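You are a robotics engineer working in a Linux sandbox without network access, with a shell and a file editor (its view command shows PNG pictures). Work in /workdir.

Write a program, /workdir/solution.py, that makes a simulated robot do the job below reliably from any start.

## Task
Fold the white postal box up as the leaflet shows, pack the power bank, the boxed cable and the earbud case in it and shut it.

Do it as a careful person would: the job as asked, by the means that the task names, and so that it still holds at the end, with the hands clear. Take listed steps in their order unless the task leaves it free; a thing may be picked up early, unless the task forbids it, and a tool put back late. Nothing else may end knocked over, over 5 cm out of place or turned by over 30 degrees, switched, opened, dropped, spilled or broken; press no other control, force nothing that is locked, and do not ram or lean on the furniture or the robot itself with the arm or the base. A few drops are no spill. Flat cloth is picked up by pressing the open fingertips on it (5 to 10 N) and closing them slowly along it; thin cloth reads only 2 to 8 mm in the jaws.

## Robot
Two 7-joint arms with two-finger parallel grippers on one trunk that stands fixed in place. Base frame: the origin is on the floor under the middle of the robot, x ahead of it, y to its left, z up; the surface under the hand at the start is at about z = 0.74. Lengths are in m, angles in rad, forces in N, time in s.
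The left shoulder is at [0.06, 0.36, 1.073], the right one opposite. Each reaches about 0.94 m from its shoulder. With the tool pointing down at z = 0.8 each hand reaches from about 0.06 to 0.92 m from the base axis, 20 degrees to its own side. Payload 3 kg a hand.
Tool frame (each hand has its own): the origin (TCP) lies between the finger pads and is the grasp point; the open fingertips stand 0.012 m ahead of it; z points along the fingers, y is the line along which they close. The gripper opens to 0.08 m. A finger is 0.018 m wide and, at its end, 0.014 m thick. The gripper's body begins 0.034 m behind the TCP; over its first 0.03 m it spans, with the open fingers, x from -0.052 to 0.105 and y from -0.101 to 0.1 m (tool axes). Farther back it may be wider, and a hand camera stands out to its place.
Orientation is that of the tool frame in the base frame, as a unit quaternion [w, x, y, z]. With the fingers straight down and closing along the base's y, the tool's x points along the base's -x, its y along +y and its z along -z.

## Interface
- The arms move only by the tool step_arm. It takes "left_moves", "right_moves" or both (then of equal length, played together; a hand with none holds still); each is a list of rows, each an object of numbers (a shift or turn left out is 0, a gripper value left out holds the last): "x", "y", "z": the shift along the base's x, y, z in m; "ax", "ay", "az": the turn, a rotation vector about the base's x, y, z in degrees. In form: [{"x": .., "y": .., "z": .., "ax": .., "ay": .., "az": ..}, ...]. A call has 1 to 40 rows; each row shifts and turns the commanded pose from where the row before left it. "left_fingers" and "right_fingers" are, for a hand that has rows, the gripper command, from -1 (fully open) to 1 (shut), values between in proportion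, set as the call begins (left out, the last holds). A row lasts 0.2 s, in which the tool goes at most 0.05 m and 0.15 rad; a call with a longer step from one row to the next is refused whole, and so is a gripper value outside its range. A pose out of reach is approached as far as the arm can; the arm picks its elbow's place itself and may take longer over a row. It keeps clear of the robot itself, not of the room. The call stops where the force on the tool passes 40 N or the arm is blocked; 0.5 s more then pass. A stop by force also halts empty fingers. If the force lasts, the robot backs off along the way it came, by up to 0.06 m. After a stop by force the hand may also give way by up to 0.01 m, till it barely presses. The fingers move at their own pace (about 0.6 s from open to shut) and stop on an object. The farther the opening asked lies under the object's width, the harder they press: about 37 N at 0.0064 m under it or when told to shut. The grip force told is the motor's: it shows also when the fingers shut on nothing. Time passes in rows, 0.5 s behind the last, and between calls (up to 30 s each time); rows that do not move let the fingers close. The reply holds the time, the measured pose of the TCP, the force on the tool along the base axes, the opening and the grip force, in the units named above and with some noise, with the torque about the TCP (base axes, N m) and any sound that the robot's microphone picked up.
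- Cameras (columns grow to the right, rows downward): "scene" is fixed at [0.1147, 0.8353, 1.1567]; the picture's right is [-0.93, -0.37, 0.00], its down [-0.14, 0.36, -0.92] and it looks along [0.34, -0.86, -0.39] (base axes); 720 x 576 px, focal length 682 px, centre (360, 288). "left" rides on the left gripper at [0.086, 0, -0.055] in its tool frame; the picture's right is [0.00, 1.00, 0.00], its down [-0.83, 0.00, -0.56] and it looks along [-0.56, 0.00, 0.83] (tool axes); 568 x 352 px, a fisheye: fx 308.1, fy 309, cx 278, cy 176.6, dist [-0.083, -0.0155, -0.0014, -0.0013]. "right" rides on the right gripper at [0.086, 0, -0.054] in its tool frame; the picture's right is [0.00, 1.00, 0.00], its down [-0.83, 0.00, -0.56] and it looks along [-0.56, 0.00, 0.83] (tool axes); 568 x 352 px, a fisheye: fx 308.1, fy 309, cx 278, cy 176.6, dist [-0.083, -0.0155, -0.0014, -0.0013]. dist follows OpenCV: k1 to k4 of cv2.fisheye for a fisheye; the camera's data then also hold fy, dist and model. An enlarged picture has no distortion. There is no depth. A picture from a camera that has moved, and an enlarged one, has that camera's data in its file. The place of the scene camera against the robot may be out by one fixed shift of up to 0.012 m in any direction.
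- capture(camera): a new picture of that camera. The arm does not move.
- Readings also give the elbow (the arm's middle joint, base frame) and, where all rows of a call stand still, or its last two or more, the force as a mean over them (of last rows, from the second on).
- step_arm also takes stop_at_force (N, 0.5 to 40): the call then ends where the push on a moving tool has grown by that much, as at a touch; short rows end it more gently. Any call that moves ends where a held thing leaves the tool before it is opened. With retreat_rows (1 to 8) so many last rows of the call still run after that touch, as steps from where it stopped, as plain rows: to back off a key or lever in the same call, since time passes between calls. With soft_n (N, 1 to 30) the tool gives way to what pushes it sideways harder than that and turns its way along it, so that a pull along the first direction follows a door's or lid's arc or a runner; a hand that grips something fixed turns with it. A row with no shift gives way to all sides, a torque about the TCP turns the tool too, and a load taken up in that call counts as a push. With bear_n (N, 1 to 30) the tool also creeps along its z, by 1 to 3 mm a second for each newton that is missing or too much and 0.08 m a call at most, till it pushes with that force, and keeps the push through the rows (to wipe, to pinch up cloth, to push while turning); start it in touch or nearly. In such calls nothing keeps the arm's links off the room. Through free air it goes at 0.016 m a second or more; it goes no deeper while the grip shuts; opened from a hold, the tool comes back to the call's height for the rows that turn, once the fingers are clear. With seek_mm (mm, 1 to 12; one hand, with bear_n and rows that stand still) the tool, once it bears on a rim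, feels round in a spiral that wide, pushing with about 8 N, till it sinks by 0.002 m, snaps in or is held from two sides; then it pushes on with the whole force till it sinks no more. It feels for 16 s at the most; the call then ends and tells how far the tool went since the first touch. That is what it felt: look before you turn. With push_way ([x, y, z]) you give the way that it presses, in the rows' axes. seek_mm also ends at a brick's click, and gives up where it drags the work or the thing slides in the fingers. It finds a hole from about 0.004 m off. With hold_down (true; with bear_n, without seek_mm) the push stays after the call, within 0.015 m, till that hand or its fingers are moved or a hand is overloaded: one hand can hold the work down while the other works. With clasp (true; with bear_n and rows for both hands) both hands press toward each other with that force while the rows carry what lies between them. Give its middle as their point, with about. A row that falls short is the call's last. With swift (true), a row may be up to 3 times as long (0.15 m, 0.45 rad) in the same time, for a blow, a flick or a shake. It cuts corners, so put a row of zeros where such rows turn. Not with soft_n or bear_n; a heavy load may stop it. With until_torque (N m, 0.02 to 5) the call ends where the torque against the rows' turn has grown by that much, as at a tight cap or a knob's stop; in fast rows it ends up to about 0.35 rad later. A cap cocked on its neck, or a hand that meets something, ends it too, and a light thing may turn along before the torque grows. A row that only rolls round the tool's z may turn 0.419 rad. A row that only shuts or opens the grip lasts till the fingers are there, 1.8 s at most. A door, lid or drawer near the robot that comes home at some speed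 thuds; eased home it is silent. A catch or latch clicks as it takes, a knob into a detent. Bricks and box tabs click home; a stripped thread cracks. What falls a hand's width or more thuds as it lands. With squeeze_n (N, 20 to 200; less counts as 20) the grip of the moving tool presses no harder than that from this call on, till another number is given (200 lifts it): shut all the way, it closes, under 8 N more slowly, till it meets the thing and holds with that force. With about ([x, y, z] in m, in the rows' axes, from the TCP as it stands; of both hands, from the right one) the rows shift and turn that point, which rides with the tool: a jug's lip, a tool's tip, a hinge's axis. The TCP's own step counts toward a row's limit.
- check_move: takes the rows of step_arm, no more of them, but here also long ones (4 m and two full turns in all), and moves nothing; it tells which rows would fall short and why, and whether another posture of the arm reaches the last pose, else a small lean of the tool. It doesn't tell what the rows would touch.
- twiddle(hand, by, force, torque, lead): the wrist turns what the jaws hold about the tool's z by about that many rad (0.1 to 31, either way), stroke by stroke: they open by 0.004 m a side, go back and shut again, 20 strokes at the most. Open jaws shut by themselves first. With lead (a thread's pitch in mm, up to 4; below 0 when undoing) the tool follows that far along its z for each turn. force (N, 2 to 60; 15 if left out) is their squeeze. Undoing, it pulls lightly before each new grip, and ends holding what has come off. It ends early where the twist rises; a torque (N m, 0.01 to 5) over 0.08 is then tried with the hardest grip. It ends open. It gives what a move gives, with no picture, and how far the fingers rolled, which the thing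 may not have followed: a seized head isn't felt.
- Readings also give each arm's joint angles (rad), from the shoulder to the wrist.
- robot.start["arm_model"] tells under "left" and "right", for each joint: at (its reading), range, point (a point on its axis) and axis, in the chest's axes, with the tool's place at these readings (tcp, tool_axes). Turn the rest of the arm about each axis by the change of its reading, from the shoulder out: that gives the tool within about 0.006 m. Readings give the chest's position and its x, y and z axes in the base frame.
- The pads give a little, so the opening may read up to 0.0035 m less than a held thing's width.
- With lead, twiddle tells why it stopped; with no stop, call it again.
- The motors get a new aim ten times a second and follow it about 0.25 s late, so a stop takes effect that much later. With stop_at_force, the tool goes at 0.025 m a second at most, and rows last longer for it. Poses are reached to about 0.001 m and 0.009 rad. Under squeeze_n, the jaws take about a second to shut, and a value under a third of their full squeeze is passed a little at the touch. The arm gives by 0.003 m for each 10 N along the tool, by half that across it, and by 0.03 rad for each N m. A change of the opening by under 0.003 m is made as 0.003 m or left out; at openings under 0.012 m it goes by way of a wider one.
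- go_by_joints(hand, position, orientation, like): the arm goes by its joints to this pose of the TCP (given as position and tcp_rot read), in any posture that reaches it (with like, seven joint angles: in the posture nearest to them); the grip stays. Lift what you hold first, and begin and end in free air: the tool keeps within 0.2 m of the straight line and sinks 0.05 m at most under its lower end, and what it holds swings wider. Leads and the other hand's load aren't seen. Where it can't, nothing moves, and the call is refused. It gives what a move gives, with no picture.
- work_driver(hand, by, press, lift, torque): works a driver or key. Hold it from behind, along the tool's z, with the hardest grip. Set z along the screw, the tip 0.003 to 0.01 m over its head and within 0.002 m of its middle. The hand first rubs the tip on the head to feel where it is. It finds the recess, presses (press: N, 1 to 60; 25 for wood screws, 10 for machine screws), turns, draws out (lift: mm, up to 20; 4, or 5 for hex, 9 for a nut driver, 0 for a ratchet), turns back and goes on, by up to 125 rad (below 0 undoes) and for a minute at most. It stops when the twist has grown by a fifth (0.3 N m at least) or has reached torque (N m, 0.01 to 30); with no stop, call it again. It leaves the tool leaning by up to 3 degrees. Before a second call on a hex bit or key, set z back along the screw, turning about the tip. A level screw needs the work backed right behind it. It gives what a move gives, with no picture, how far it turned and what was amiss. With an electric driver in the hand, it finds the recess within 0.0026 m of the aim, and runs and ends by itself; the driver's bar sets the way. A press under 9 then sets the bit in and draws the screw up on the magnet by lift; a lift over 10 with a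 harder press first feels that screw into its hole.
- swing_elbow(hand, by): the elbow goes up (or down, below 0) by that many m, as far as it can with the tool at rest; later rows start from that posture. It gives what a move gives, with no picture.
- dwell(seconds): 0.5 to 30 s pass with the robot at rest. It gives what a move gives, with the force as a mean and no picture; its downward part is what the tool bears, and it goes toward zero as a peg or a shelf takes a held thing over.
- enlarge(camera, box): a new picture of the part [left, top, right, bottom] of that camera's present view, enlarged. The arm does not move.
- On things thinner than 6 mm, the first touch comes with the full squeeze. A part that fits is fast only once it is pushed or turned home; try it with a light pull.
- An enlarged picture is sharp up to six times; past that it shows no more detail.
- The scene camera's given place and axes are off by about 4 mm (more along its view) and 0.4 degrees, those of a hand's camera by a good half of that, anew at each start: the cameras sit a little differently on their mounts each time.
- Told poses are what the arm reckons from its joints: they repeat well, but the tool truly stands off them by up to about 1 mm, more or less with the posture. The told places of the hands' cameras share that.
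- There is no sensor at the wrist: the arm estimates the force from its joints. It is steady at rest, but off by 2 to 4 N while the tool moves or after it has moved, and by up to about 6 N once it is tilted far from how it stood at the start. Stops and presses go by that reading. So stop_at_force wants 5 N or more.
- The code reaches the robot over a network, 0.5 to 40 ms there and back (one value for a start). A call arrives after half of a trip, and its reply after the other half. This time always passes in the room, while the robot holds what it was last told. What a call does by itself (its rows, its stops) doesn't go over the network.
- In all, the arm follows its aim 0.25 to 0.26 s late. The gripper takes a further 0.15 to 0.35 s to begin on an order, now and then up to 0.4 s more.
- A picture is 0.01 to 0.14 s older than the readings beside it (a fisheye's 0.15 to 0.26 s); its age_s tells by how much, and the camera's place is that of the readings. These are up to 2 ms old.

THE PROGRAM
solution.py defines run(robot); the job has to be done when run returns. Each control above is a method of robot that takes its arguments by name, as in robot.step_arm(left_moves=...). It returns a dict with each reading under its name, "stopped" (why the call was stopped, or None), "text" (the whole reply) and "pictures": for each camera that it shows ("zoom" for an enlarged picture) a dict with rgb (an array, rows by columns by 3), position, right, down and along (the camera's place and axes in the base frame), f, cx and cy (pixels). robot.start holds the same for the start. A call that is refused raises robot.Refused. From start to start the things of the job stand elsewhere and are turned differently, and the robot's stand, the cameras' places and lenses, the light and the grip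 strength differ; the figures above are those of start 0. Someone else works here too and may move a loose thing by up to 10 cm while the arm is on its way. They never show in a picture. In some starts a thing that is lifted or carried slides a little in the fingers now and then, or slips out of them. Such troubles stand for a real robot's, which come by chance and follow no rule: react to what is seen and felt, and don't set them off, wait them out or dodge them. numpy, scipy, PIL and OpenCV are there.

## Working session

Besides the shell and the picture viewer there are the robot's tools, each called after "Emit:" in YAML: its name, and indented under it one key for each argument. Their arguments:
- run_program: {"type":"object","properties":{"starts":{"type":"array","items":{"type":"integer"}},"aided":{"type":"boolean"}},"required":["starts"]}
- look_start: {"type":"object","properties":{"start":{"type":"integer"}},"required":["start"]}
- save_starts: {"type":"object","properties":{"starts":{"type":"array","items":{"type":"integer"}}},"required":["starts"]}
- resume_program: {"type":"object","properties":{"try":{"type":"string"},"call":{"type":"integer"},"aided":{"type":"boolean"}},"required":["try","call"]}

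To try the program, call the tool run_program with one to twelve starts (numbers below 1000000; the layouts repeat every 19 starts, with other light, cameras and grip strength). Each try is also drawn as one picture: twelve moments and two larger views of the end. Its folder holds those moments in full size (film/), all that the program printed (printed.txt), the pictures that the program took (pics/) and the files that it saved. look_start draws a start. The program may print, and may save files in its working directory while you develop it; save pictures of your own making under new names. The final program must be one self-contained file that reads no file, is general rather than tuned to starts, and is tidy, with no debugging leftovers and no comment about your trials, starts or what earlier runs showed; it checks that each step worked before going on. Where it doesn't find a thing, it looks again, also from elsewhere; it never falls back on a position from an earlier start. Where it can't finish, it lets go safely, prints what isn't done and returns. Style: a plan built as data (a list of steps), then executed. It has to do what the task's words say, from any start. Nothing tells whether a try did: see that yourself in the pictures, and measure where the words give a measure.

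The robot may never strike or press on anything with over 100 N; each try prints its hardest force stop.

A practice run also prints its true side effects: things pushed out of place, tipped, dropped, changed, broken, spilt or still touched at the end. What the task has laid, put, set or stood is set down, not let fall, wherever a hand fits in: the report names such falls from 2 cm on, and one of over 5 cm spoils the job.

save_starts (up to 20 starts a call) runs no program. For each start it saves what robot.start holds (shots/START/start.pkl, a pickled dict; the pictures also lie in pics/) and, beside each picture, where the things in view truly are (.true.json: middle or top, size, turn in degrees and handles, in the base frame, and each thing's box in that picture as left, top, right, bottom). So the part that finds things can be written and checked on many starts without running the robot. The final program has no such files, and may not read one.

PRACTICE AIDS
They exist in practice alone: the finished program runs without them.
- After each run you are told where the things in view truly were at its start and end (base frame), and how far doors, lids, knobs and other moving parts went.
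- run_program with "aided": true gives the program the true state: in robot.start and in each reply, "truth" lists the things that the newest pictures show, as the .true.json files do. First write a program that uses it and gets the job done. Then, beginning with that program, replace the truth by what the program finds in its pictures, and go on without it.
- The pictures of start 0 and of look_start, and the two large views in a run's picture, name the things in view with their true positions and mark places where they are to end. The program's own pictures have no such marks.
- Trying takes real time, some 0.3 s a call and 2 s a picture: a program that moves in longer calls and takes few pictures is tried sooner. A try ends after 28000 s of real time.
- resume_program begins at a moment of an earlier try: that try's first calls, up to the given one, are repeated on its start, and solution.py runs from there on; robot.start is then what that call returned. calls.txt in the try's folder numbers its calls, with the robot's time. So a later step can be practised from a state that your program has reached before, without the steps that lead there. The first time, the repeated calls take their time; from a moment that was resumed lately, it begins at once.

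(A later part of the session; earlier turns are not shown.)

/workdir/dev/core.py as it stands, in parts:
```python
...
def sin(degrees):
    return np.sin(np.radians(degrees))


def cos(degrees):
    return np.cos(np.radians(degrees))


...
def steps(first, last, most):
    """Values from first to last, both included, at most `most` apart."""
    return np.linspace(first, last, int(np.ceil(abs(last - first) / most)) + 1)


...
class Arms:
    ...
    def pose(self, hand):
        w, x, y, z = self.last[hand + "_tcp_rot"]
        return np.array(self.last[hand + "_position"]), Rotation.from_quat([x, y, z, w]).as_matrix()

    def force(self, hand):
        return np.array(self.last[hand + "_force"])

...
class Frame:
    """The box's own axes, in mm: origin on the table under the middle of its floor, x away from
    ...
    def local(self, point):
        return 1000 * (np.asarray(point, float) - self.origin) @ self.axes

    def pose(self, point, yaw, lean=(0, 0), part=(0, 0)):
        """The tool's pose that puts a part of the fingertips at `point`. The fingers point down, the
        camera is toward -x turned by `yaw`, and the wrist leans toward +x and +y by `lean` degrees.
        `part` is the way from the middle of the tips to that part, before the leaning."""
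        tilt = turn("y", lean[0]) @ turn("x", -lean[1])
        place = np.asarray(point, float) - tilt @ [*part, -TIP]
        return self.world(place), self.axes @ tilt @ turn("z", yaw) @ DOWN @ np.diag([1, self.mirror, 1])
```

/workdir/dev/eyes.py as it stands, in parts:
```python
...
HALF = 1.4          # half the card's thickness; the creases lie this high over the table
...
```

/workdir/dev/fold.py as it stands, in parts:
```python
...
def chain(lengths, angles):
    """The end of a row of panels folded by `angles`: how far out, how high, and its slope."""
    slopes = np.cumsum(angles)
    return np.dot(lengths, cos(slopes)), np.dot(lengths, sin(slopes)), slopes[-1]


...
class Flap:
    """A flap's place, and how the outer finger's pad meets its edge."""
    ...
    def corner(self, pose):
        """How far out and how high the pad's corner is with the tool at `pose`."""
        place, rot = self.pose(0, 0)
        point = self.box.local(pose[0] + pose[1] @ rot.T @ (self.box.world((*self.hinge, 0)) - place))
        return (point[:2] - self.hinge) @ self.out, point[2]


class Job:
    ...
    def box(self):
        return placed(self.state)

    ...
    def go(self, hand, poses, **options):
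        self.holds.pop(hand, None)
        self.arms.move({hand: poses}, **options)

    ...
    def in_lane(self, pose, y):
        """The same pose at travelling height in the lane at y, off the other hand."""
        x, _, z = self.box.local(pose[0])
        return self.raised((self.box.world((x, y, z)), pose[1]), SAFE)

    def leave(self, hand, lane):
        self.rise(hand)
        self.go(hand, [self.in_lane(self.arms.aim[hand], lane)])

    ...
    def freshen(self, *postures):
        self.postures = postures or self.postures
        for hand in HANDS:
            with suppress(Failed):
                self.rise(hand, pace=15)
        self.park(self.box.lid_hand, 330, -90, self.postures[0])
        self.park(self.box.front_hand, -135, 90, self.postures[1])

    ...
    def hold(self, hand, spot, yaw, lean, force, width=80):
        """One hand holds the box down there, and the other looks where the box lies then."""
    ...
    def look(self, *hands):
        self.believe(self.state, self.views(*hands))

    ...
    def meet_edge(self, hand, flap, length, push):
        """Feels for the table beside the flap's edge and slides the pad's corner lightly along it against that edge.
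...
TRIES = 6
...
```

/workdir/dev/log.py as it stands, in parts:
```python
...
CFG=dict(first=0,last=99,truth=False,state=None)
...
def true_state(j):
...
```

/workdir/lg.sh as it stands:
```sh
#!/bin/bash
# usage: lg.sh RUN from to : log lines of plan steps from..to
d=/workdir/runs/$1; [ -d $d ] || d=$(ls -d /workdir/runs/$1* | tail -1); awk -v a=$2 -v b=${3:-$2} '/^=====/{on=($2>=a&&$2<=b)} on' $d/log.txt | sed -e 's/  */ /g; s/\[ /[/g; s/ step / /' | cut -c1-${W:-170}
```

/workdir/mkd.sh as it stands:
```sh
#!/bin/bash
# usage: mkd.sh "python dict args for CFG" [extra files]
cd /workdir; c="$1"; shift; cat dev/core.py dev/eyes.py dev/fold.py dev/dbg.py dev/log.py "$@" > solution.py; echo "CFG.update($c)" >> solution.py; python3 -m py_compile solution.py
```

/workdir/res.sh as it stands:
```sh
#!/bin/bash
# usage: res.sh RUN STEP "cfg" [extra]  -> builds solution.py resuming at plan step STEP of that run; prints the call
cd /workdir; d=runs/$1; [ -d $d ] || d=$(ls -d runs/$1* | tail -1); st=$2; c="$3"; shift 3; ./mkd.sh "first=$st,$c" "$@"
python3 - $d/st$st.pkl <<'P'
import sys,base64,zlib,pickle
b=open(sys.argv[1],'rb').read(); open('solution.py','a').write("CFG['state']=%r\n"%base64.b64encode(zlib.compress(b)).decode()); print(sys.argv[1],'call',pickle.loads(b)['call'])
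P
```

```bash
cd /workdir && W=170 ./lg.sh 145_start60 27 | head -42 | cut -c1-150; ./res.sh 145_start60 27 "last=27"
```

```text
===== 27 lift the lid's flap call 495
496 t808 *L [-0.3 329.9 169.9] F[-2 2 -1] o80 e41 j0.9 e43 j0.9
497 t811 *W [-11.6 171.2 79.6] F[2 2 1] o70 e41 j0.9 e23 j0.6
498 t812 *W [-10.5 168.7 13.7] F[1 2 -1] o70 d[1.5 -1.3 -0.3] e41 j0.9 e21 j0.5
499 t814 *W [-10.2 169.6 6.2] F[-2 -3 15] o70 e41 j0.9 e21 j0.5
500 t815 *W [-10.2 169.6 6.2] F[0 -2 18] o70 e41 j0.9 e21 j0.5
501 t816 *W [-10.2 169.6 6.2] F[1 -1 21] o70 e41 j0.9 e21 j0.5
502 t817 *W [-10.1 169.6 6.2] F[0 2 22] o70 e41 j0.9 e21 j0.5
 LOOK (503, 'left') [0.9 0.2 0.2] | x 0.6551 y -0.1124 yaw -2.06
 AGREE [236.6 23125. 164. ]
505 t820 *L [11.8 340.2 154.4] F[0 0 0] o80 W [-8.4 168.8 6.2] F[0 1 22] o70 e44 j1.5 e21 j0.5
506 t822 *L [11.8 277.8 84.5] F[0 1 -1] o60 W [-8.4 168.8 6.2] F[0 1 24] o70 e40 j1.4 e21 j0.5
507 t823 *L [12.9 277.6 13. ] F[2 2 2] o60 W [-8.5 168.7 6.2] F[-1 1 24] o70 e40 j1.3 e21 j0.5
508 t824 *L [12.1 276.4 4.8] F[-1 0 4] o60 W [-8.5 168.7 6.2] F[-1 1 24] o70 e40 j1.3 e21 j0.5
509 t825 *L [12.1 276.4 4.8] F[1 0 2] o60 W [-8.5 168.7 6.2] F[-1 1 24] o70 e40 j1.3 e21 j0.5
510 t826 *L [12.3 271. 4.9] F[0 3 1] o60 W [-8.5 168.7 6.2] F[-1 0 24] o70 e39 j1.3 e21 j0.5
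511 t827 *L [12.3 270.6 4.8] F[0 8 4] o60 W [-8.5 168.7 6.2] F[-1 0 24] o70 e39 j1.3 e21 j0.5
512 t828 *L [12.6 269.9 4.5] F[-3 13 5] o61 W [-8.4 168.3 6.2] F[-1 0 24] o70 e39 j1.3 e21 j0.5
513 t829 *L [12.9 269.2 4.7] F[-3 14 4] o61 W [-8.5 167.7 6.1] F[1 0 25] o70 e39 j1.3 e21 j0.5
514 t830 *L [13.2 268.5 4.8] F[-2 15 5] o62 W [-8.5 167.2 6.1] F[1 -1 23] o70 e39 j1.3 e21 j0.5
515 t835 *L [14. 241.7 27.1] F[5 4 -1] o60 W [-8.6 165.6 6.1] F[-3 -7 26] o70 e38 j1.4 e21 j0.5
516 t836 *L [11.6 278.1 27.3] F[-1 -1 -1] o60 W [-8.9 166.4 6. ] F[-1 -4 25] o70 e40 j1.3 e21 j0.5
517 t837 *L [12.7 278. 81.5] F[-1 0 -1] o60 W [-8.9 166.4 6. ] F[0 -3 24] o70 e40 j1.4 e21 j0.5
518 t838 *L [12.1 339.9 81.2] F[-1 0 -1] o60 W [-8.9 166.4 6. ] F[-1 -4 25] o70 e44 j1.4 e21 j0.5
519 t842 *L [-0.7 330.1 170.4] F[-1 1 -1] o80 W [-8.9 166.4 6. ] F[-1 -3 25] o70 e41 j0.9 e21 j0.5
 LOOK (520, 'left') [0.8 -1. 0.4] lflap=-3/0 | x 0.6541 y -0.1156 yaw -2.19
 AGREE [234.8 22439. 156. ]
522 t844 *W [-10.5 168.2 13.9] F[2 1 0] o70 d[1.1 -0.8 -0.8] e41 j0.9 e22 j0.5
523 t844 *W [-10.9 169.3 14. ] F[3 1 0] o70 e41 j0.9 e22 j0.5
524 t845 *W [-10.9 169.2 13.8] F[3 1 0] o70 e41 j0.9 e21 j0.5
525 t847 *W [-10.2 169.4 5.9] F[-1 -4 17] o70 e41 j0.9 e21 j0.5
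526 t848 *W [-10.3 169.4 6. ] F[3 -2 19] o70 e41 j0.9 e21 j0.5
527 t848 *W [-10.3 169.4 5.9] F[0 -2 23] o70 e41 j0.9 e21 j0.5
528 t850 *W [-10.3 169.4 5.9] F[2 0 22] o70 e41 j0.9 e21 j0.5
 LOOK (529, 'left') [0.8 -0.4 0.1] | x 0.6540 y -0.1152 yaw -2.21
 AGREE [235.3 22839. 127. ]
531 t853 *L [11.9 340. 153.9] F[-1 0 -1] o80 W [-10.2 169. 5.9] F[4 2 23] o70 e43 j1.5 e21 j0.5
532 t854 *L [12.3 277.5 83.9] F[-1 0 -1] o60 W [-10.2 169.1 5.9] F[2 0 24] o70 e40 j1.4 e21 j0.5
533 t855 *L [12.4 276.8 12.4] F[0 0 1] o60 W [-10.2 169. 5.9] F[1 -1 24] o70 e40 j1.3 e21 j0.5
534 t857 *L [12.1 276.3 4.5] F[-3 2 8] o60 W [-10.2 169. 5.9] F[2 -1 24] o70 e39 j1.3 e21 j0.5
535 t857 *L [12.2 276.4 4.6] F[-2 1 6] o60 W [-10.2 169. 5.9] F[2 -1 24] o70 e39 j1.3 e21 j0.5
536 t858 *L [13.1 271.7 4.7] F[0 5 3] o60 W [-10.2 169. 5.9] F[2 -1 24] o70 e39 j1.3 e21 j0.5
runs/145_start60/st27.pkl call 495
```

```bash
cd /workdir && cat > dev/x14.py <<'E'

def lift_lid_flap(self):
    hand,other,name=self.box.lid_hand,self.box.front_hand,'lid flap'
    for V in CFG['variants']:
        P={**dict(tilt=2.5,aside=22,push=15,hold=26,x=20,hx=-12,hy=170,hl=(-20,0),hyaw=0,hw=70,cuts=[0,1,2,3,4,5],pace=6,yaw=-180,width=60,step=2.5,lead=.25,more=0,ramp=1,drop=0.5,post=None),**V}; o=[]
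        if P['post']: self.freshen(*P['post'])
        self.holds.clear(); Flap.pose.__defaults__=(P['tilt'],); push=P['push']
        self.hold(other, (P['hx'],P['hy']), P['hyaw'], P['hl'], P['hold'], P['hw'])
        flap = Flap(self.box, (P['x'], 264.6), (0, 1), P['yaw'], P['aside'], P['width'])
        self.unsure[name] = range(50)
        self.go(hand, [self.in_lane(flap.pose(43, 150), 340)])
        edges=[chain([37], [a]) for a in steps(0, 60, P['step'])]
        give=0.45*push
        inset = self.meet_edge(hand, flap, 37, push)
        def at(along,up,slope):
            deep, lead = give + P['ramp']*push * min(slope / 95, 0.4)+P['more']*min(slope/2.5,1), min(slope * P['lead'], 4)
            return flap.pose(along - deep * cos(slope) - lead * sin(slope) + give - inset, up - deep * sin(slope) + lead * cos(slope) - P['drop'])
        cuts=P['cuts']
        for i,k in [(0,0),*zip(cuts,cuts[1:])]:
            if k: self.go(hand,[at(*e) for e in edges[i+1:k+1]],pace=P['pace'])
            self.robot.capture(camera='scene'); tr=true_state(self); b=Frame(tr['x'],tr['y'],tr['yaw']) if 'x' in tr else self.box
            if name not in tr: self.robot.capture(camera=hand); tr=true_state(self)
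            ang=tr.get(name,-1); f2=Flap(b,flap.hinge,flap.out,flap.yaw,flap.aside,flap.width); x,z=f2.corner(self.arms.pose(hand)); z-=HALF
            F=self.arms.force(hand); fo,fz=F@flap.outward,F[2]
            o.append('%.1f r%.1f t%.1f F%.0f,%.0f,%.0f'%(ang,x*cos(ang)+z*sin(ang),-x*sin(ang)+z*cos(ang),fo*cos(ang)+fz*sin(ang),-fo*sin(ang)+fz*cos(ang),F@self.box.axes[:,0]))
            if ang<1.5 and k>2: break
        _pr({k:v for k,v in V.items() if k not in('post','cuts')},' | '.join(o),'box',np.array([*self.box.local(b.origin)[:2],b.yaw-self.box.yaw]))
        if k<12: self.go(hand,[flap.pose(43,edges[k][1])],pace=6)
        else: self.go(hand, [flap.pose(43, 0.7 * edges[-1][1])], pace=10)
        self.leave(hand, 340)
        self.look(hand)
        if self.state[name]>4: break
Job.lift_lid_flap=lift_lid_flap; TRIES=1
E
./res.sh 145_start60 27 "last=27,variants=[{},dict(tilt=6),dict(tilt=0),dict(aside=10),dict(x=0),dict(more=2),dict(push=11),dict(aside=35),dict(lead=0),dict(x=-20)]" dev/x14.py
```

```text
runs/145_start60/st27.pkl call 495
```

Emit:
resume_program:
  try: "145_start60"
  call: 495
  aided: true

```text
start 60: the program ran to its end; ended at 959 s after 184 calls; force stops 1, the hardest at 40 N; side effects: none; picture: runs/146_start60/film.png
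truly, at the start (base frame, m): white postal box middle [0.712, 0.056, 0.741], turned 6.0 degrees; power bank middle [0.613, 0.446, 0.75], turned -58.0 degrees; white postal box inside top [0.712, 0.058, 0.743], turned 6.0 degrees; boxed cable middle [0.597, -0.212, 0.75], turned -9.0 degrees; earbud case middle [0.697, -0.446, 0.75], turned 52.0 degrees; white postal box left front ear middle [0.6, -0.059, 0.741], turned to -0.0 degrees (shut 90.0, open 0.0); white postal box left lid wing middle [0.578, 0.239, 0.741], turned to 0.0 degrees (shut 90.0, open 0.0); white postal box left back ear middle [0.578, 0.141, 0.741], turned to 0.0 degrees (shut 90.0, open 0.0); white postal box inner wall middle [0.728, -0.094, 0.741], turned to 0.0 degrees (shut 90.0, open 0.0); white postal box wall top middle [0.725, -0.069, 0.741], turned to -0.0 degrees (shut 90.0, open 0.0); white postal box front wall middle [0.723, -0.043, 0.741], turned to -0.0 degrees (shut 90.0, open 0.0); white postal box left side middle [0.589, 0.043, 0.741], turned to 0.0 degrees (shut 90.0, open 0.0); white postal box lid middle [0.691, 0.248, 0.741], turned to 0.0 degrees (shut 90.0, open 0.0); white postal box lid flap middle [0.682, 0.337, 0.741], turned to 0.0 degrees (shut 90.0, open 0.0); white postal box back wall middle [0.701, 0.155, 0.741], turned to -0.0 degrees (shut 90.0, open 0.0); white postal box right lid wing middle [0.805, 0.263, 0.741], turned to 0.0 degrees (shut 90.0, open 0.0)
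truly, at the end (base frame, m): white postal box middle [0.654, -0.121, 0.742], turned -2.0 degrees; power bank middle [0.613, 0.446, 0.75], turned -58.0 degrees; white postal box inside top [0.654, -0.119, 0.743], turned -2.0 degrees; boxed cable middle [0.563, -0.47, 0.75], turned 0.0 degrees; earbud case middle [0.697, -0.446, 0.75], turned 52.0 degrees; white postal box lid flap middle [0.664, 0.162, 0.742], turned to 0.1 degrees (shut 90.0, open 0.0); white postal box back wall middle [0.657, -0.022, 0.741], turned to -0.0 degrees (shut 90.0, open 0.0); white postal box left back ear middle [0.58, -0.045, 0.764], turned to 89.8 degrees (shut 90.0, open 0.0); white postal box lid middle [0.66, 0.072, 0.741], turned to 0.0 degrees (shut 90.0, open 0.0); white postal box right back ear middle [0.733, -0.05, 0.764], turned to 89.8 degrees (shut 90.0, open 0.0); white postal box left lid wing middle [0.565, 0.078, 0.759], turned to 93.1 degrees (shut 90.0, open 0.0); white postal box right lid wing middle [0.757, 0.072, 0.759], turned to 91.7 degrees (shut 90.0, open 0.0); white postal box left side middle [0.553, -0.118, 0.764], turned to 90.1 degrees (shut 90.0, open 0.0); white postal box right side middle [0.756, -0.124, 0.764], turned to 88.7 degrees (shut 90.0, open 0.0); white postal box wall top middle [0.651, -0.194, 0.787], turned to 80.1 degrees (shut 90.0, open 0.0); white postal box inner wall middle [0.652, -0.191, 0.766], turned to 98.8 degrees (shut 90.0, open 0.0)
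truly, parts that move: white postal box left front ear turns from 90 (shut) to 0 (open) degrees: -0 at the start, -60 to 151.7 on the way, 89.6 at the end; white postal box left lid wing turns from 90 (shut) to 0 (open) degrees: 0 at the start, 0 to 156.2 on the way, 93.1 at the end; white postal box left back ear turns from 90 (shut) to 0 (open) degrees: 0 at the start, -60 to 153.1 on the way, 89.8 at the end; white postal box inner wall turns from 90 (shut) to 0 (open) degrees: 0 at the start, -0.1 to 109.3 on the way, 98.8 at the end; white postal box wall top turns from 90 (shut) to 0 (open) degrees: -0 at the start, -0 to 97.6 on the way, 80.1 at the end; white postal box front wall turns from 90 (shut) to 0 (open) degrees: -0 at the start, -0 to 91.7 on the way, 89.4 at the end; white postal box left side turns from 90 (shut) to 0 (open) degrees: 0 at the start, 0 to 154.8 on the way, 90.1 at the end; white postal box lid turns from 90 (shut) to 0 (open) degrees: 0 at the start, -0.3 to 0.1 on the way, 0 at the end
{} 0.1 r35.9 t-1.0 F15,4,-2 | 1.3 r35.4 t-0.8 F13,-1,2 | 3.0 r35.3 t-0.8 F12,-3,-0 | 5.8 r35.3 t-1.0 F12,-5,2 | 8.4 r35.0 t-0.7 F13,-6,1 | 10.6 r34.8 t-0.7 F13,-7,1 box [-1.7 -2.6 -0.6]
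{'tilt': 6} 0.1 r35.1 t-0.7 F14,3,-1 | 0.1 r35.1 t0.1 F14,-2,0 | 0.0 r27.7 t2.4 F-0,-1,-1 | 0.0 r26.8 t4.5 F0,-1,-1 box [-1.6 -0.  -0.4]
{'tilt': 0} 0.0 r25.7 t1.5 F7,3,0 | 0.0 r22.3 t1.6 F5,2,2 | 0.0 r20.8 t1.5 F4,-3,3 | 0.0 r19.8 t3.1 F3,-3,2 box [-0.6  0.4 -0.2]
{'aside': 10} 0.0 r47.3 t2.0 F25,10,2 | 0.0 r46.9 t2.4 F25,8,2 | 0.0 r46.6 t2.8 F25,6,3 | 0.0 r46.0 t3.2 F25,2,5 box [ 0.1 -3.   0.1]
{'x': 0} 0.1 r44.2 t0.1 F24,9,0 | 0.1 r44.0 t0.5 F22,5,2 | 0.1 r43.6 t1.0 F23,2,2 | 0.1 r43.8 t1.6 F24,1,3 box [ 0.8 -3.   0.1]
[27] the arm stopped: stopped in row 2 (right hand): the force on the tool passed its limit at 40 N (the readings a
lflap=-4/0 lflap=-3/0 lflap=-2/0 lflap=-2/0
[27] NOT DONE
```

```bash
cd /workdir && ./res.sh 145_start60 27 "last=27,variants=[dict(cuts=[0,6]),dict(cuts=[0,6],more=2),dict(cuts=[0,6],more=4),dict(cuts=[0,6],push=19),dict(cuts=[0,6],lead=0),dict(cuts=[0,6],tilt=1.5),dict(cuts=[0,4,6,7,8,9,10])]" dev/x14.py
```

```text
runs/145_start60/st27.pkl call 495
```

Emit:
resume_program:
  try: "145_start60"
  call: 495
  aided: true

```text
start 60: the program ran to its end; ended at 1016 s after 213 calls; force stops 0; side effects: post box back is still touched; post box lid is still touched; picture: runs/147_start60/film.png
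truly, at the start (base frame, m): white postal box middle [0.712, 0.056, 0.741], turned 6.0 degrees; power bank middle [0.613, 0.446, 0.75], turned -58.0 degrees; white postal box inside top [0.712, 0.058, 0.743], turned 6.0 degrees; boxed cable middle [0.597, -0.212, 0.75], turned -9.0 degrees; earbud case middle [0.697, -0.446, 0.75], turned 52.0 degrees; white postal box left front ear middle [0.6, -0.059, 0.741], turned to -0.0 degrees (shut 90.0, open 0.0); white postal box left lid wing middle [0.578, 0.239, 0.741], turned to 0.0 degrees (shut 90.0, open 0.0); white postal box left back ear middle [0.578, 0.141, 0.741], turned to 0.0 degrees (shut 90.0, open 0.0); white postal box inner wall middle [0.728, -0.094, 0.741], turned to 0.0 degrees (shut 90.0, open 0.0); white postal box wall top middle [0.725, -0.069, 0.741], turned to -0.0 degrees (shut 90.0, open 0.0); white postal box front wall middle [0.723, -0.043, 0.741], turned to -0.0 degrees (shut 90.0, open 0.0); white postal box left side middle [0.589, 0.043, 0.741], turned to 0.0 degrees (shut 90.0, open 0.0); white postal box lid middle [0.691, 0.248, 0.741], turned to 0.0 degrees (shut 90.0, open 0.0); white postal box lid flap middle [0.682, 0.337, 0.741], turned to 0.0 degrees (shut 90.0, open 0.0); white postal box back wall middle [0.701, 0.155, 0.741], turned to -0.0 degrees (shut 90.0, open 0.0); white postal box right lid wing middle [0.805, 0.263, 0.741], turned to 0.0 degrees (shut 90.0, open 0.0)
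truly, at the end (base frame, m): white postal box middle [0.646, -0.124, 0.742], turned -3.0 degrees; power bank middle [0.613, 0.446, 0.75], turned -58.0 degrees; boxed cable middle [0.563, -0.47, 0.75], turned 0.0 degrees; earbud case middle [0.697, -0.446, 0.75], turned 52.0 degrees; white postal box lid middle [0.658, 0.069, 0.741], turned to 0.0 degrees (shut 90.0, open 0.0); white postal box back wall middle [0.652, -0.025, 0.741], turned to -0.0 degrees (shut 90.0, open 0.0); white postal box left lid wing middle [0.562, 0.078, 0.759], turned to 93.1 degrees (shut 90.0, open 0.0); white postal box right lid wing middle [0.754, 0.066, 0.759], turned to 91.7 degrees (shut 90.0, open 0.0); white postal box left back ear middle [0.575, -0.046, 0.764], turned to 89.8 degrees (shut 90.0, open 0.0); white postal box lid flap middle [0.663, 0.158, 0.741], turned to 0.0 degrees (shut 90.0, open 0.0); white postal box right back ear middle [0.727, -0.055, 0.764], turned to 89.8 degrees (shut 90.0, open 0.0); white postal box left side middle [0.545, -0.118, 0.764], turned to 90.1 degrees (shut 90.0, open 0.0); white postal box right side middle [0.748, -0.13, 0.764], turned to 88.7 degrees (shut 90.0, open 0.0); white postal box inner wall middle [0.642, -0.193, 0.766], turned to 98.8 degrees (shut 90.0, open 0.0); white postal box wall top middle [0.642, -0.197, 0.787], turned to 80.1 degrees (shut 90.0, open 0.0); white postal box front wall middle [0.641, -0.201, 0.764], turned to 89.4 degrees (shut 90.0, open 0.0)
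truly, parts that move: white postal box left front ear turns from 90 (shut) to 0 (open) degrees: -0 at the start, -0 to -0 on the way, -0 at the end; white postal box left lid wing turns from 90 (shut) to 0 (open) degrees: 0 at the start, 0 to 93.2 on the way, 93.1 at the end; white postal box left back ear turns from 90 (shut) to 0 (open) degrees: 0 at the start, 0 to 89.8 on the way, 89.8 at the end; white postal box inner wall turns from 90 (shut) to 0 (open) degrees: 0 at the start, 0 to 98.8 on the way, 98.8 at the end; white postal box wall top turns from 90 (shut) to 0 (open) degrees: -0 at the start, -0 to 80.1 on the way, 80.1 at the end; white postal box front wall turns from 90 (shut) to 0 (open) degrees: -0 at the start, -0 to 89.4 on the way, 89.4 at the end; white postal box left side turns from 90 (shut) to 0 (open) degrees: 0 at the start, 0 to 90.1 on the way, 90.1 at the end; white postal box lid turns from 90 (shut) to 0 (open) degrees: 0 at the start, 0 to 0.1 on the way, 0 at the end
{} 0.3 r35.9 t-0.9 F15,4,-3 | 12.3 r35.1 t-0.1 F13,-8,3 box [-1.8 -2.5 -0.6]
{'more': 2} 0.2 r35.8 t-0.8 F14,4,-3 | 13.2 r34.7 t-0.2 F14,-5,2 box [-2.  -1.1 -0.7]
{'more': 4} 0.3 r36.3 t-0.9 F13,5,-3 | 12.5 r34.4 t-0.3 F15,-7,0 box [-2.5 -2.  -0.6]
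{'push': 19} 0.2 r35.4 t-0.9 F19,3,-4 | 13.2 r34.5 t-0.5 F18,-7,1 box [-2.1 -4.2 -0.9]
{'lead': 0} 0.0 r35.4 t-0.8 F14,4,-3 | 8.2 r35.0 t-0.6 F16,-6,1 box [-2.2 -2.3 -0.7]
{'tilt': 1.5} 1.0 r35.6 t-0.7 F17,4,-0 | 13.1 r34.7 t0.1 F16,-5,2 box [-1.8 -2.  -0.7]
{} 0.2 r35.5 t-1.0 F16,3,0 | 8.7 r34.8 t-0.9 F13,-7,2 | 0.0 r25.3 t8.3 F1,-2,2 box [-2.2 -2.2 -0.7]
lflap=-4/0 lflap=-2/0 lflap=-1/0 lflap=-3/0 lflap=-3/0 lflap=-2/0 lflap=-4/0
[27] END call 708 t=1016
```

```bash
cd /workdir && sed -i 's/if self.state\[name\]>4: break/if self.state[name]>6: break/' dev/x14.py && ./res.sh 145_start60 27 "last=27,variants=[dict(cuts=[0,7],**v) for v in [{},{},dict(push=19),dict(push=19),dict(push=22,hold=30),dict(push=22,hold=30),dict(more=3),dict(more=3),dict(push=19,lead=.1),dict(push=19,tilt=1.5),dict(push=19,tilt=4)]]+[dict(cuts=[0,3],step=6),dict(cuts=[0,3],step=6,push=19)]" dev/x14.py
```

```text
runs/145_start60/st27.pkl call 495
```

Emit:
resume_program:
  try: "145_start60"
  call: 495
  aided: true

```text
start 60: the program ran to its end; ended at 1112 s after 305 calls; force stops 0; side effects: post box back is still touched; post box lid is still touched; picture: runs/148_start60/film.png
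truly, at the start (base frame, m): white postal box middle [0.712, 0.056, 0.741], turned 6.0 degrees; power bank middle [0.613, 0.446, 0.75], turned -58.0 degrees; white postal box inside top [0.712, 0.058, 0.743], turned 6.0 degrees; boxed cable middle [0.597, -0.212, 0.75], turned -9.0 degrees; earbud case middle [0.697, -0.446, 0.75], turned 52.0 degrees; white postal box left front ear middle [0.6, -0.059, 0.741], turned to -0.0 degrees (shut 90.0, open 0.0); white postal box left lid wing middle [0.578, 0.239, 0.741], turned to 0.0 degrees (shut 90.0, open 0.0); white postal box left back ear middle [0.578, 0.141, 0.741], turned to 0.0 degrees (shut 90.0, open 0.0); white postal box inner wall middle [0.728, -0.094, 0.741], turned to 0.0 degrees (shut 90.0, open 0.0); white postal box wall top middle [0.725, -0.069, 0.741], turned to -0.0 degrees (shut 90.0, open 0.0); white postal box front wall middle [0.723, -0.043, 0.741], turned to -0.0 degrees (shut 90.0, open 0.0); white postal box left side middle [0.589, 0.043, 0.741], turned to 0.0 degrees (shut 90.0, open 0.0); white postal box lid middle [0.691, 0.248, 0.741], turned to 0.0 degrees (shut 90.0, open 0.0); white postal box lid flap middle [0.682, 0.337, 0.741], turned to 0.0 degrees (shut 90.0, open 0.0); white postal box back wall middle [0.701, 0.155, 0.741], turned to -0.0 degrees (shut 90.0, open 0.0); white postal box right lid wing middle [0.805, 0.263, 0.741], turned to 0.0 degrees (shut 90.0, open 0.0)
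truly, at the end (base frame, m): white postal box middle [0.644, -0.131, 0.742], turned -4.0 degrees; power bank middle [0.613, 0.446, 0.75], turned -58.0 degrees; boxed cable middle [0.563, -0.47, 0.75], turned 0.0 degrees; earbud case middle [0.697, -0.446, 0.75], turned 52.0 degrees; white postal box lid middle [0.659, 0.062, 0.741], turned to 0.0 degrees (shut 90.0, open 0.0); white postal box back wall middle [0.652, -0.032, 0.741], turned to -0.0 degrees (shut 90.0, open 0.0); white postal box left lid wing middle [0.564, 0.072, 0.759], turned to 93.1 degrees (shut 90.0, open 0.0); white postal box right lid wing middle [0.756, 0.058, 0.759], turned to 91.7 degrees (shut 90.0, open 0.0); white postal box left back ear middle [0.574, -0.052, 0.764], turned to 89.8 degrees (shut 90.0, open 0.0); white postal box lid flap middle [0.666, 0.151, 0.744], turned to 7.8 degrees (shut 90.0, open 0.0); white postal box right back ear middle [0.726, -0.063, 0.765], turned to 89.8 degrees (shut 90.0, open 0.0); white postal box left side middle [0.543, -0.123, 0.764], turned to 90.1 degrees (shut 90.0, open 0.0); white postal box right side middle [0.746, -0.138, 0.764], turned to 88.7 degrees (shut 90.0, open 0.0); white postal box inner wall middle [0.639, -0.2, 0.766], turned to 98.8 degrees (shut 90.0, open 0.0); white postal box wall top middle [0.639, -0.204, 0.787], turned to 80.2 degrees (shut 90.0, open 0.0); white postal box front wall middle [0.638, -0.207, 0.764], turned to 89.4 degrees (shut 90.0, open 0.0)
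truly, parts that move: white postal box left front ear turns from 90 (shut) to 0 (open) degrees: -0 at the start, -0 to -0 on the way, -0 at the end; white postal box left lid wing turns from 90 (shut) to 0 (open) degrees: 0 at the start, 0 to 93.2 on the way, 93.1 at the end; white postal box left back ear turns from 90 (shut) to 0 (open) degrees: 0 at the start, 0 to 89.8 on the way, 89.8 at the end; white postal box inner wall turns from 90 (shut) to 0 (open) degrees: 0 at the start, 0 to 98.8 on the way, 98.8 at the end; white postal box wall top turns from 90 (shut) to 0 (open) degrees: -0 at the start, -0 to 80.2 on the way, 80.2 at the end; white postal box front wall turns from 90 (shut) to 0 (open) degrees: -0 at the start, -0 to 89.4 on the way, 89.4 at the end; white postal box left side turns from 90 (shut) to 0 (open) degrees: 0 at the start, 0 to 90.1 on the way, 90.1 at the end; white postal box lid turns from 90 (shut) to 0 (open) degrees: 0 at the start, 0 to 0.1 on the way, 0 at the end
{} 0.5 r35.7 t-1.1 F17,5,-2 | 15.9 r34.6 t0.3 F16,-7,2 box [-2.2 -3.8 -0.8]
{} 1.0 r36.0 t-1.5 F14,7,-4 | 15.2 r34.8 t-0.6 F14,-9,2 box [-1.7 -0.7 -0.5]
{'push': 19} 2.1 r35.4 t-1.9 F19,4,-1 | 17.0 r34.4 t-1.0 F18,-8,-0 box [-2.  -2.2 -0.9]
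{'push': 19} 3.4 r35.0 t-2.2 F19,4,-2 | 18.6 r34.0 t-1.8 F21,-8,2 box [-2.1 -3.9 -0.9]
{'push': 22, 'hold': 30} 5.8 r34.2 t-3.4 F21,0,1 | 21.0 r33.3 t-2.8 F24,-7,-1 box [-2.6 -4.2 -1. ]
{'push': 22, 'hold': 30} 6.0 r34.3 t-3.8 F19,1,-1 | 22.4 r33.3 t-2.7 F22,-7,1 box [-2.6 -3.3 -0.8]
{'more': 3} 7.3 r35.4 t-5.5 F13,2,-2 | 20.5 r34.7 t-3.4 F13,-7,2 box [-1.4 -2.5 -0.6]
{'more': 3} 6.8 r34.9 t-4.8 F13,1,-1 | 19.8 r34.0 t-3.1 F16,-9,2 box [-2.  -2.9 -0.9]
{'push': 19, 'lead': 0.1} 7.1 r34.8 t-4.4 F17,0,-1 | 18.0 r33.6 t-3.0 F21,-8,-0 box [-3.1 -3.6 -1. ]
{'push': 19, 'tilt': 1.5} 7.2 r34.9 t-4.0 F19,2,-0 | 21.9 r33.7 t-2.9 F18,-7,3 box [-1.8 -2.7 -0.6]
lflap=-1/1 lflap=-1/2 lflap=0/2 lflap=1/4 lflap=4/6 lflap=6/8 lflap=5/7 lflap=4/8 lflap=4/8 lflap=6/8
[27] END call 800 t=1111
```

```bash
cd /workdir && ls && wc -l dev/core.py dev/eyes.py dev/fold.py && cat mk.sh mkd.sh res.sh && cat dev/core.py
```

```text
__pycache__
dev
lg.sh
mk.sh
mkd.sh
pics
pr.sh
res.sh
runs
shots
solution.py
start0
summ.py
tr.sh
  162 dev/core.py
  286 dev/eyes.py
  956 dev/fold.py
 1404 total
#!/bin/bash
cd /workdir; cat "$@" > solution.py; python3 -m py_compile solution.py
#!/bin/bash
# usage: mkd.sh "python dict args for CFG" [extra files]
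cd /workdir; c="$1"; shift; cat dev/core.py dev/eyes.py dev/fold.py dev/dbg.py dev/log.py "$@" > solution.py; echo "CFG.update($c)" >> solution.py; python3 -m py_compile solution.py
#!/bin/bash
# usage: res.sh RUN STEP "cfg" [extra]  -> builds solution.py resuming at plan step STEP of that run; prints the call
cd /workdir; d=runs/$1; [ -d $d ] || d=$(ls -d runs/$1* | tail -1); st=$2; c="$3"; shift 3; ./mkd.sh "first=$st,$c" "$@"
python3 - $d/st$st.pkl <<'P'
import sys,base64,zlib,pickle
b=open(sys.argv[1],'rb').read(); open('solution.py','a').write("CFG['state']=%r\n"%base64.b64encode(zlib.compress(b)).decode()); print(sys.argv[1],'call',pickle.loads(b)['call'])
P
"""Fold the postal box, pack the three things in it and shut it."""
from collections import namedtuple
from contextlib import suppress
from functools import partial
from itertools import product

import cv2
import numpy as np
from scipy.ndimage import binary_fill_holes
from scipy.optimize import least_squares
from scipy.spatial.transform import Rotation

HANDS = ("left", "right")
TABLE_Z = 0.74
DOWN = np.diag([-1.0, 1.0, -1.0])
ELBOW_UP = [0.0, -0.3, 0.0, 2.6, 0.0, 0.85, 0.0]
ELBOW_OUT = [-1.0, 0.65, 1.35, 2.5, -0.85, 0.85, 0.97]      # leaves room for the other wrist
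TIP = 12            # the fingertips stand this far ahead of the TCP
SHOULDER = (0.06, 0.36)
ELBOW_ROOM = 0.305  # nearer to its shoulder than this, a hand can only stay low over the table
REACH = 0.785       # and farther from it, the wrist doesn't get


def sin(degrees):
    return np.sin(np.radians(degrees))


def cos(degrees):
    return np.cos(np.radians(degrees))


def turn(axis, degrees):
    return Rotation.from_euler(axis, degrees, degrees=True).as_matrix()


def steps(first, last, most):
    """Values from first to last, both included, at most `most` apart."""
    return np.linspace(first, last, int(np.ceil(abs(last - first) / most)) + 1)


def off_shoulder(place):
    """The shortest shift that gives the elbow room with the hand at `place`."""
    way = np.array([place[0] - SHOULDER[0], place[1] - np.copysign(SHOULDER[1], place[1]), 0])
    return way * max(ELBOW_ROOM / np.linalg.norm(way) - 1, 0)


class Failed(Exception):
    """A step did not do what it should."""


class Slipped(Failed):
    """A move ended because what was between the jaws came free."""


class Cramped(Failed):
    """A move ended because the arm would meet the robot's body."""


# ---------------------------------------------------------------- moving the arms

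class Arms:
    """Turns lists of poses (place in m, rotation matrix) into rows for step_arm."""

    def __init__(self, robot):
        self.robot = robot
        self.last, self.sounds = robot.start, ""
        self.aim = {hand: self.pose(hand) for hand in HANDS}

    def pose(self, hand):
        w, x, y, z = self.last[hand + "_tcp_rot"]
        return np.array(self.last[hand + "_position"]), Rotation.from_quat([x, y, z, w]).as_matrix()

    def force(self, hand):
        return np.array(self.last[hand + "_force"])

    def opening(self, hand):
        return 1000 * self.last[hand + "_opening"]

    def rows(self, hand, poses, pace, spin):
        """The poses passed row by row, no more than `pace` mm and `spin` degrees apart."""
        out, (p, r) = [], self.aim[hand]
        for q, s in poses:
            w = Rotation.from_matrix(s @ r.T).as_rotvec()
            n = int(np.ceil(max(1e-6, 1000 * np.linalg.norm(q - p) / pace, np.degrees(np.linalg.norm(w)) / spin)))
            out += [(p + (q - p) * k / n, Rotation.from_rotvec(w * k / n).as_matrix() @ r) for k in range(1, n + 1)]
            p, r = q, s
        return out

    def deltas(self, hand, path):
        out, (p, r) = [], self.aim[hand]
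        for q, s in path:
            w = Rotation.from_matrix(s @ r.T).as_rotvec(degrees=True)
            out.append(dict(zip(("x", "y", "z", "ax", "ay", "az"), map(float, (*(q - p), *w)))))
            p, r = q, s
        return out

    def move(self, goals, pace=40, spin=8, jaws=None, rest=0, **options):
        """Takes each hand of `goals` through its poses; `jaws` gives openings in mm."""
        paths = {hand: self.rows(hand, poses or [self.aim[hand]], pace, spin) for hand, poses in goals.items()}
        length = max(map(len, paths.values())) + rest
        paths = {hand: path + [path[-1]] * (length - len(path)) for hand, path in paths.items()}
        for hand, width in (jaws or {}).items():
            options[hand + "_fingers"] = float(1 - width / 40)
        for i in range(0, length, 40):
            moves = {hand + "_moves": self.deltas(hand, path[i:i + 40]) for hand, path in paths.items()}
            self.last = self.robot.step_arm(**moves, **options)
            self.sounds += str(self.last.get("heard", ""))
            trouble = self.last["stopped"] or next((v for k, v in self.last.items() if "out of reach" in k), None)
            if trouble:
                self.aim.update({hand: self.pose(hand) for hand in paths})
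                kind = Slipped if "left the tool" in trouble else Cramped if "robot's body" in trouble else Failed
                raise kind("the arm stopped: %s" % trouble)
            self.aim.update({hand: path[i:i + 40][-1] for hand, path in paths.items()})

    def by_joints(self, hand, pose, posture, roll):
        """Takes the hand to the pose, if possible in that posture, with the wrist turned on by `roll` degrees."""
        x, y, z, w = map(float, Rotation.from_matrix(pose[1]).as_quat())
        like = [*posture[:6], posture[6] + float(np.radians(roll))]
        for _ in range(2):
            with suppress(self.robot.Refused):
                self.last = self.robot.go_by_joints(hand=hand, position=pose[0].tolist(), orientation=[w, x, y, z], like=like)
                self.aim[hand] = self.pose(hand)
                return
            self.move({hand: [pose]})

    def reckon(self, hand):
        """For a hand at rest in free air: catches up with its true aim, which creeps a little under load."""
        if np.linalg.norm(self.aim[hand][0] - self.pose(hand)[0]) > 0.002:
            self.aim[hand] = self.pose(hand)

    def grip(self, hand, width, **options):
        self.move({hand: []}, jaws={hand: width}, **options)

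    def wait(self, seconds):
        self.last = self.robot.dwell(seconds=seconds)


class Frame:
    """The box's own axes, in mm: origin on the table under the middle of its floor, x away from
    the robot, y toward the lid. With the lid on the robot's right they are a mirror image, and
    the two arms swap their parts."""

    def __init__(self, x, y, yaw):
        self.x, self.y, self.yaw = x, y, yaw
        self.mirror = 1 if cos(yaw) > 0 else -1
        self.origin = np.array([x, y, TABLE_Z])
        self.axes = turn("z", yaw) @ np.diag([self.mirror, 1, 1])
        self.lid_hand, self.front_hand = HANDS[::self.mirror]

    def world(self, point):
        return self.origin + np.asarray(point, float) @ self.axes.T / 1000

    def local(self, point):
        return 1000 * (np.asarray(point, float) - self.origin) @ self.axes

    def pose(self, point, yaw, lean=(0, 0), part=(0, 0)):
        """The tool's pose that puts a part of the fingertips at `point`. The fingers point down, the
        camera is toward -x turned by `yaw`, and the wrist leans toward +x and +y by `lean` degrees.
        `part` is the way from the middle of the tips to that part, before the leaning."""
        tilt = turn("y", lean[0]) @ turn("x", -lean[1])
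        place = np.asarray(point, float) - tilt @ [*part, -TIP]
        return self.world(place), self.axes @ tilt @ turn("z", yaw) @ DOWN @ np.diag([1, self.mirror, 1])
```

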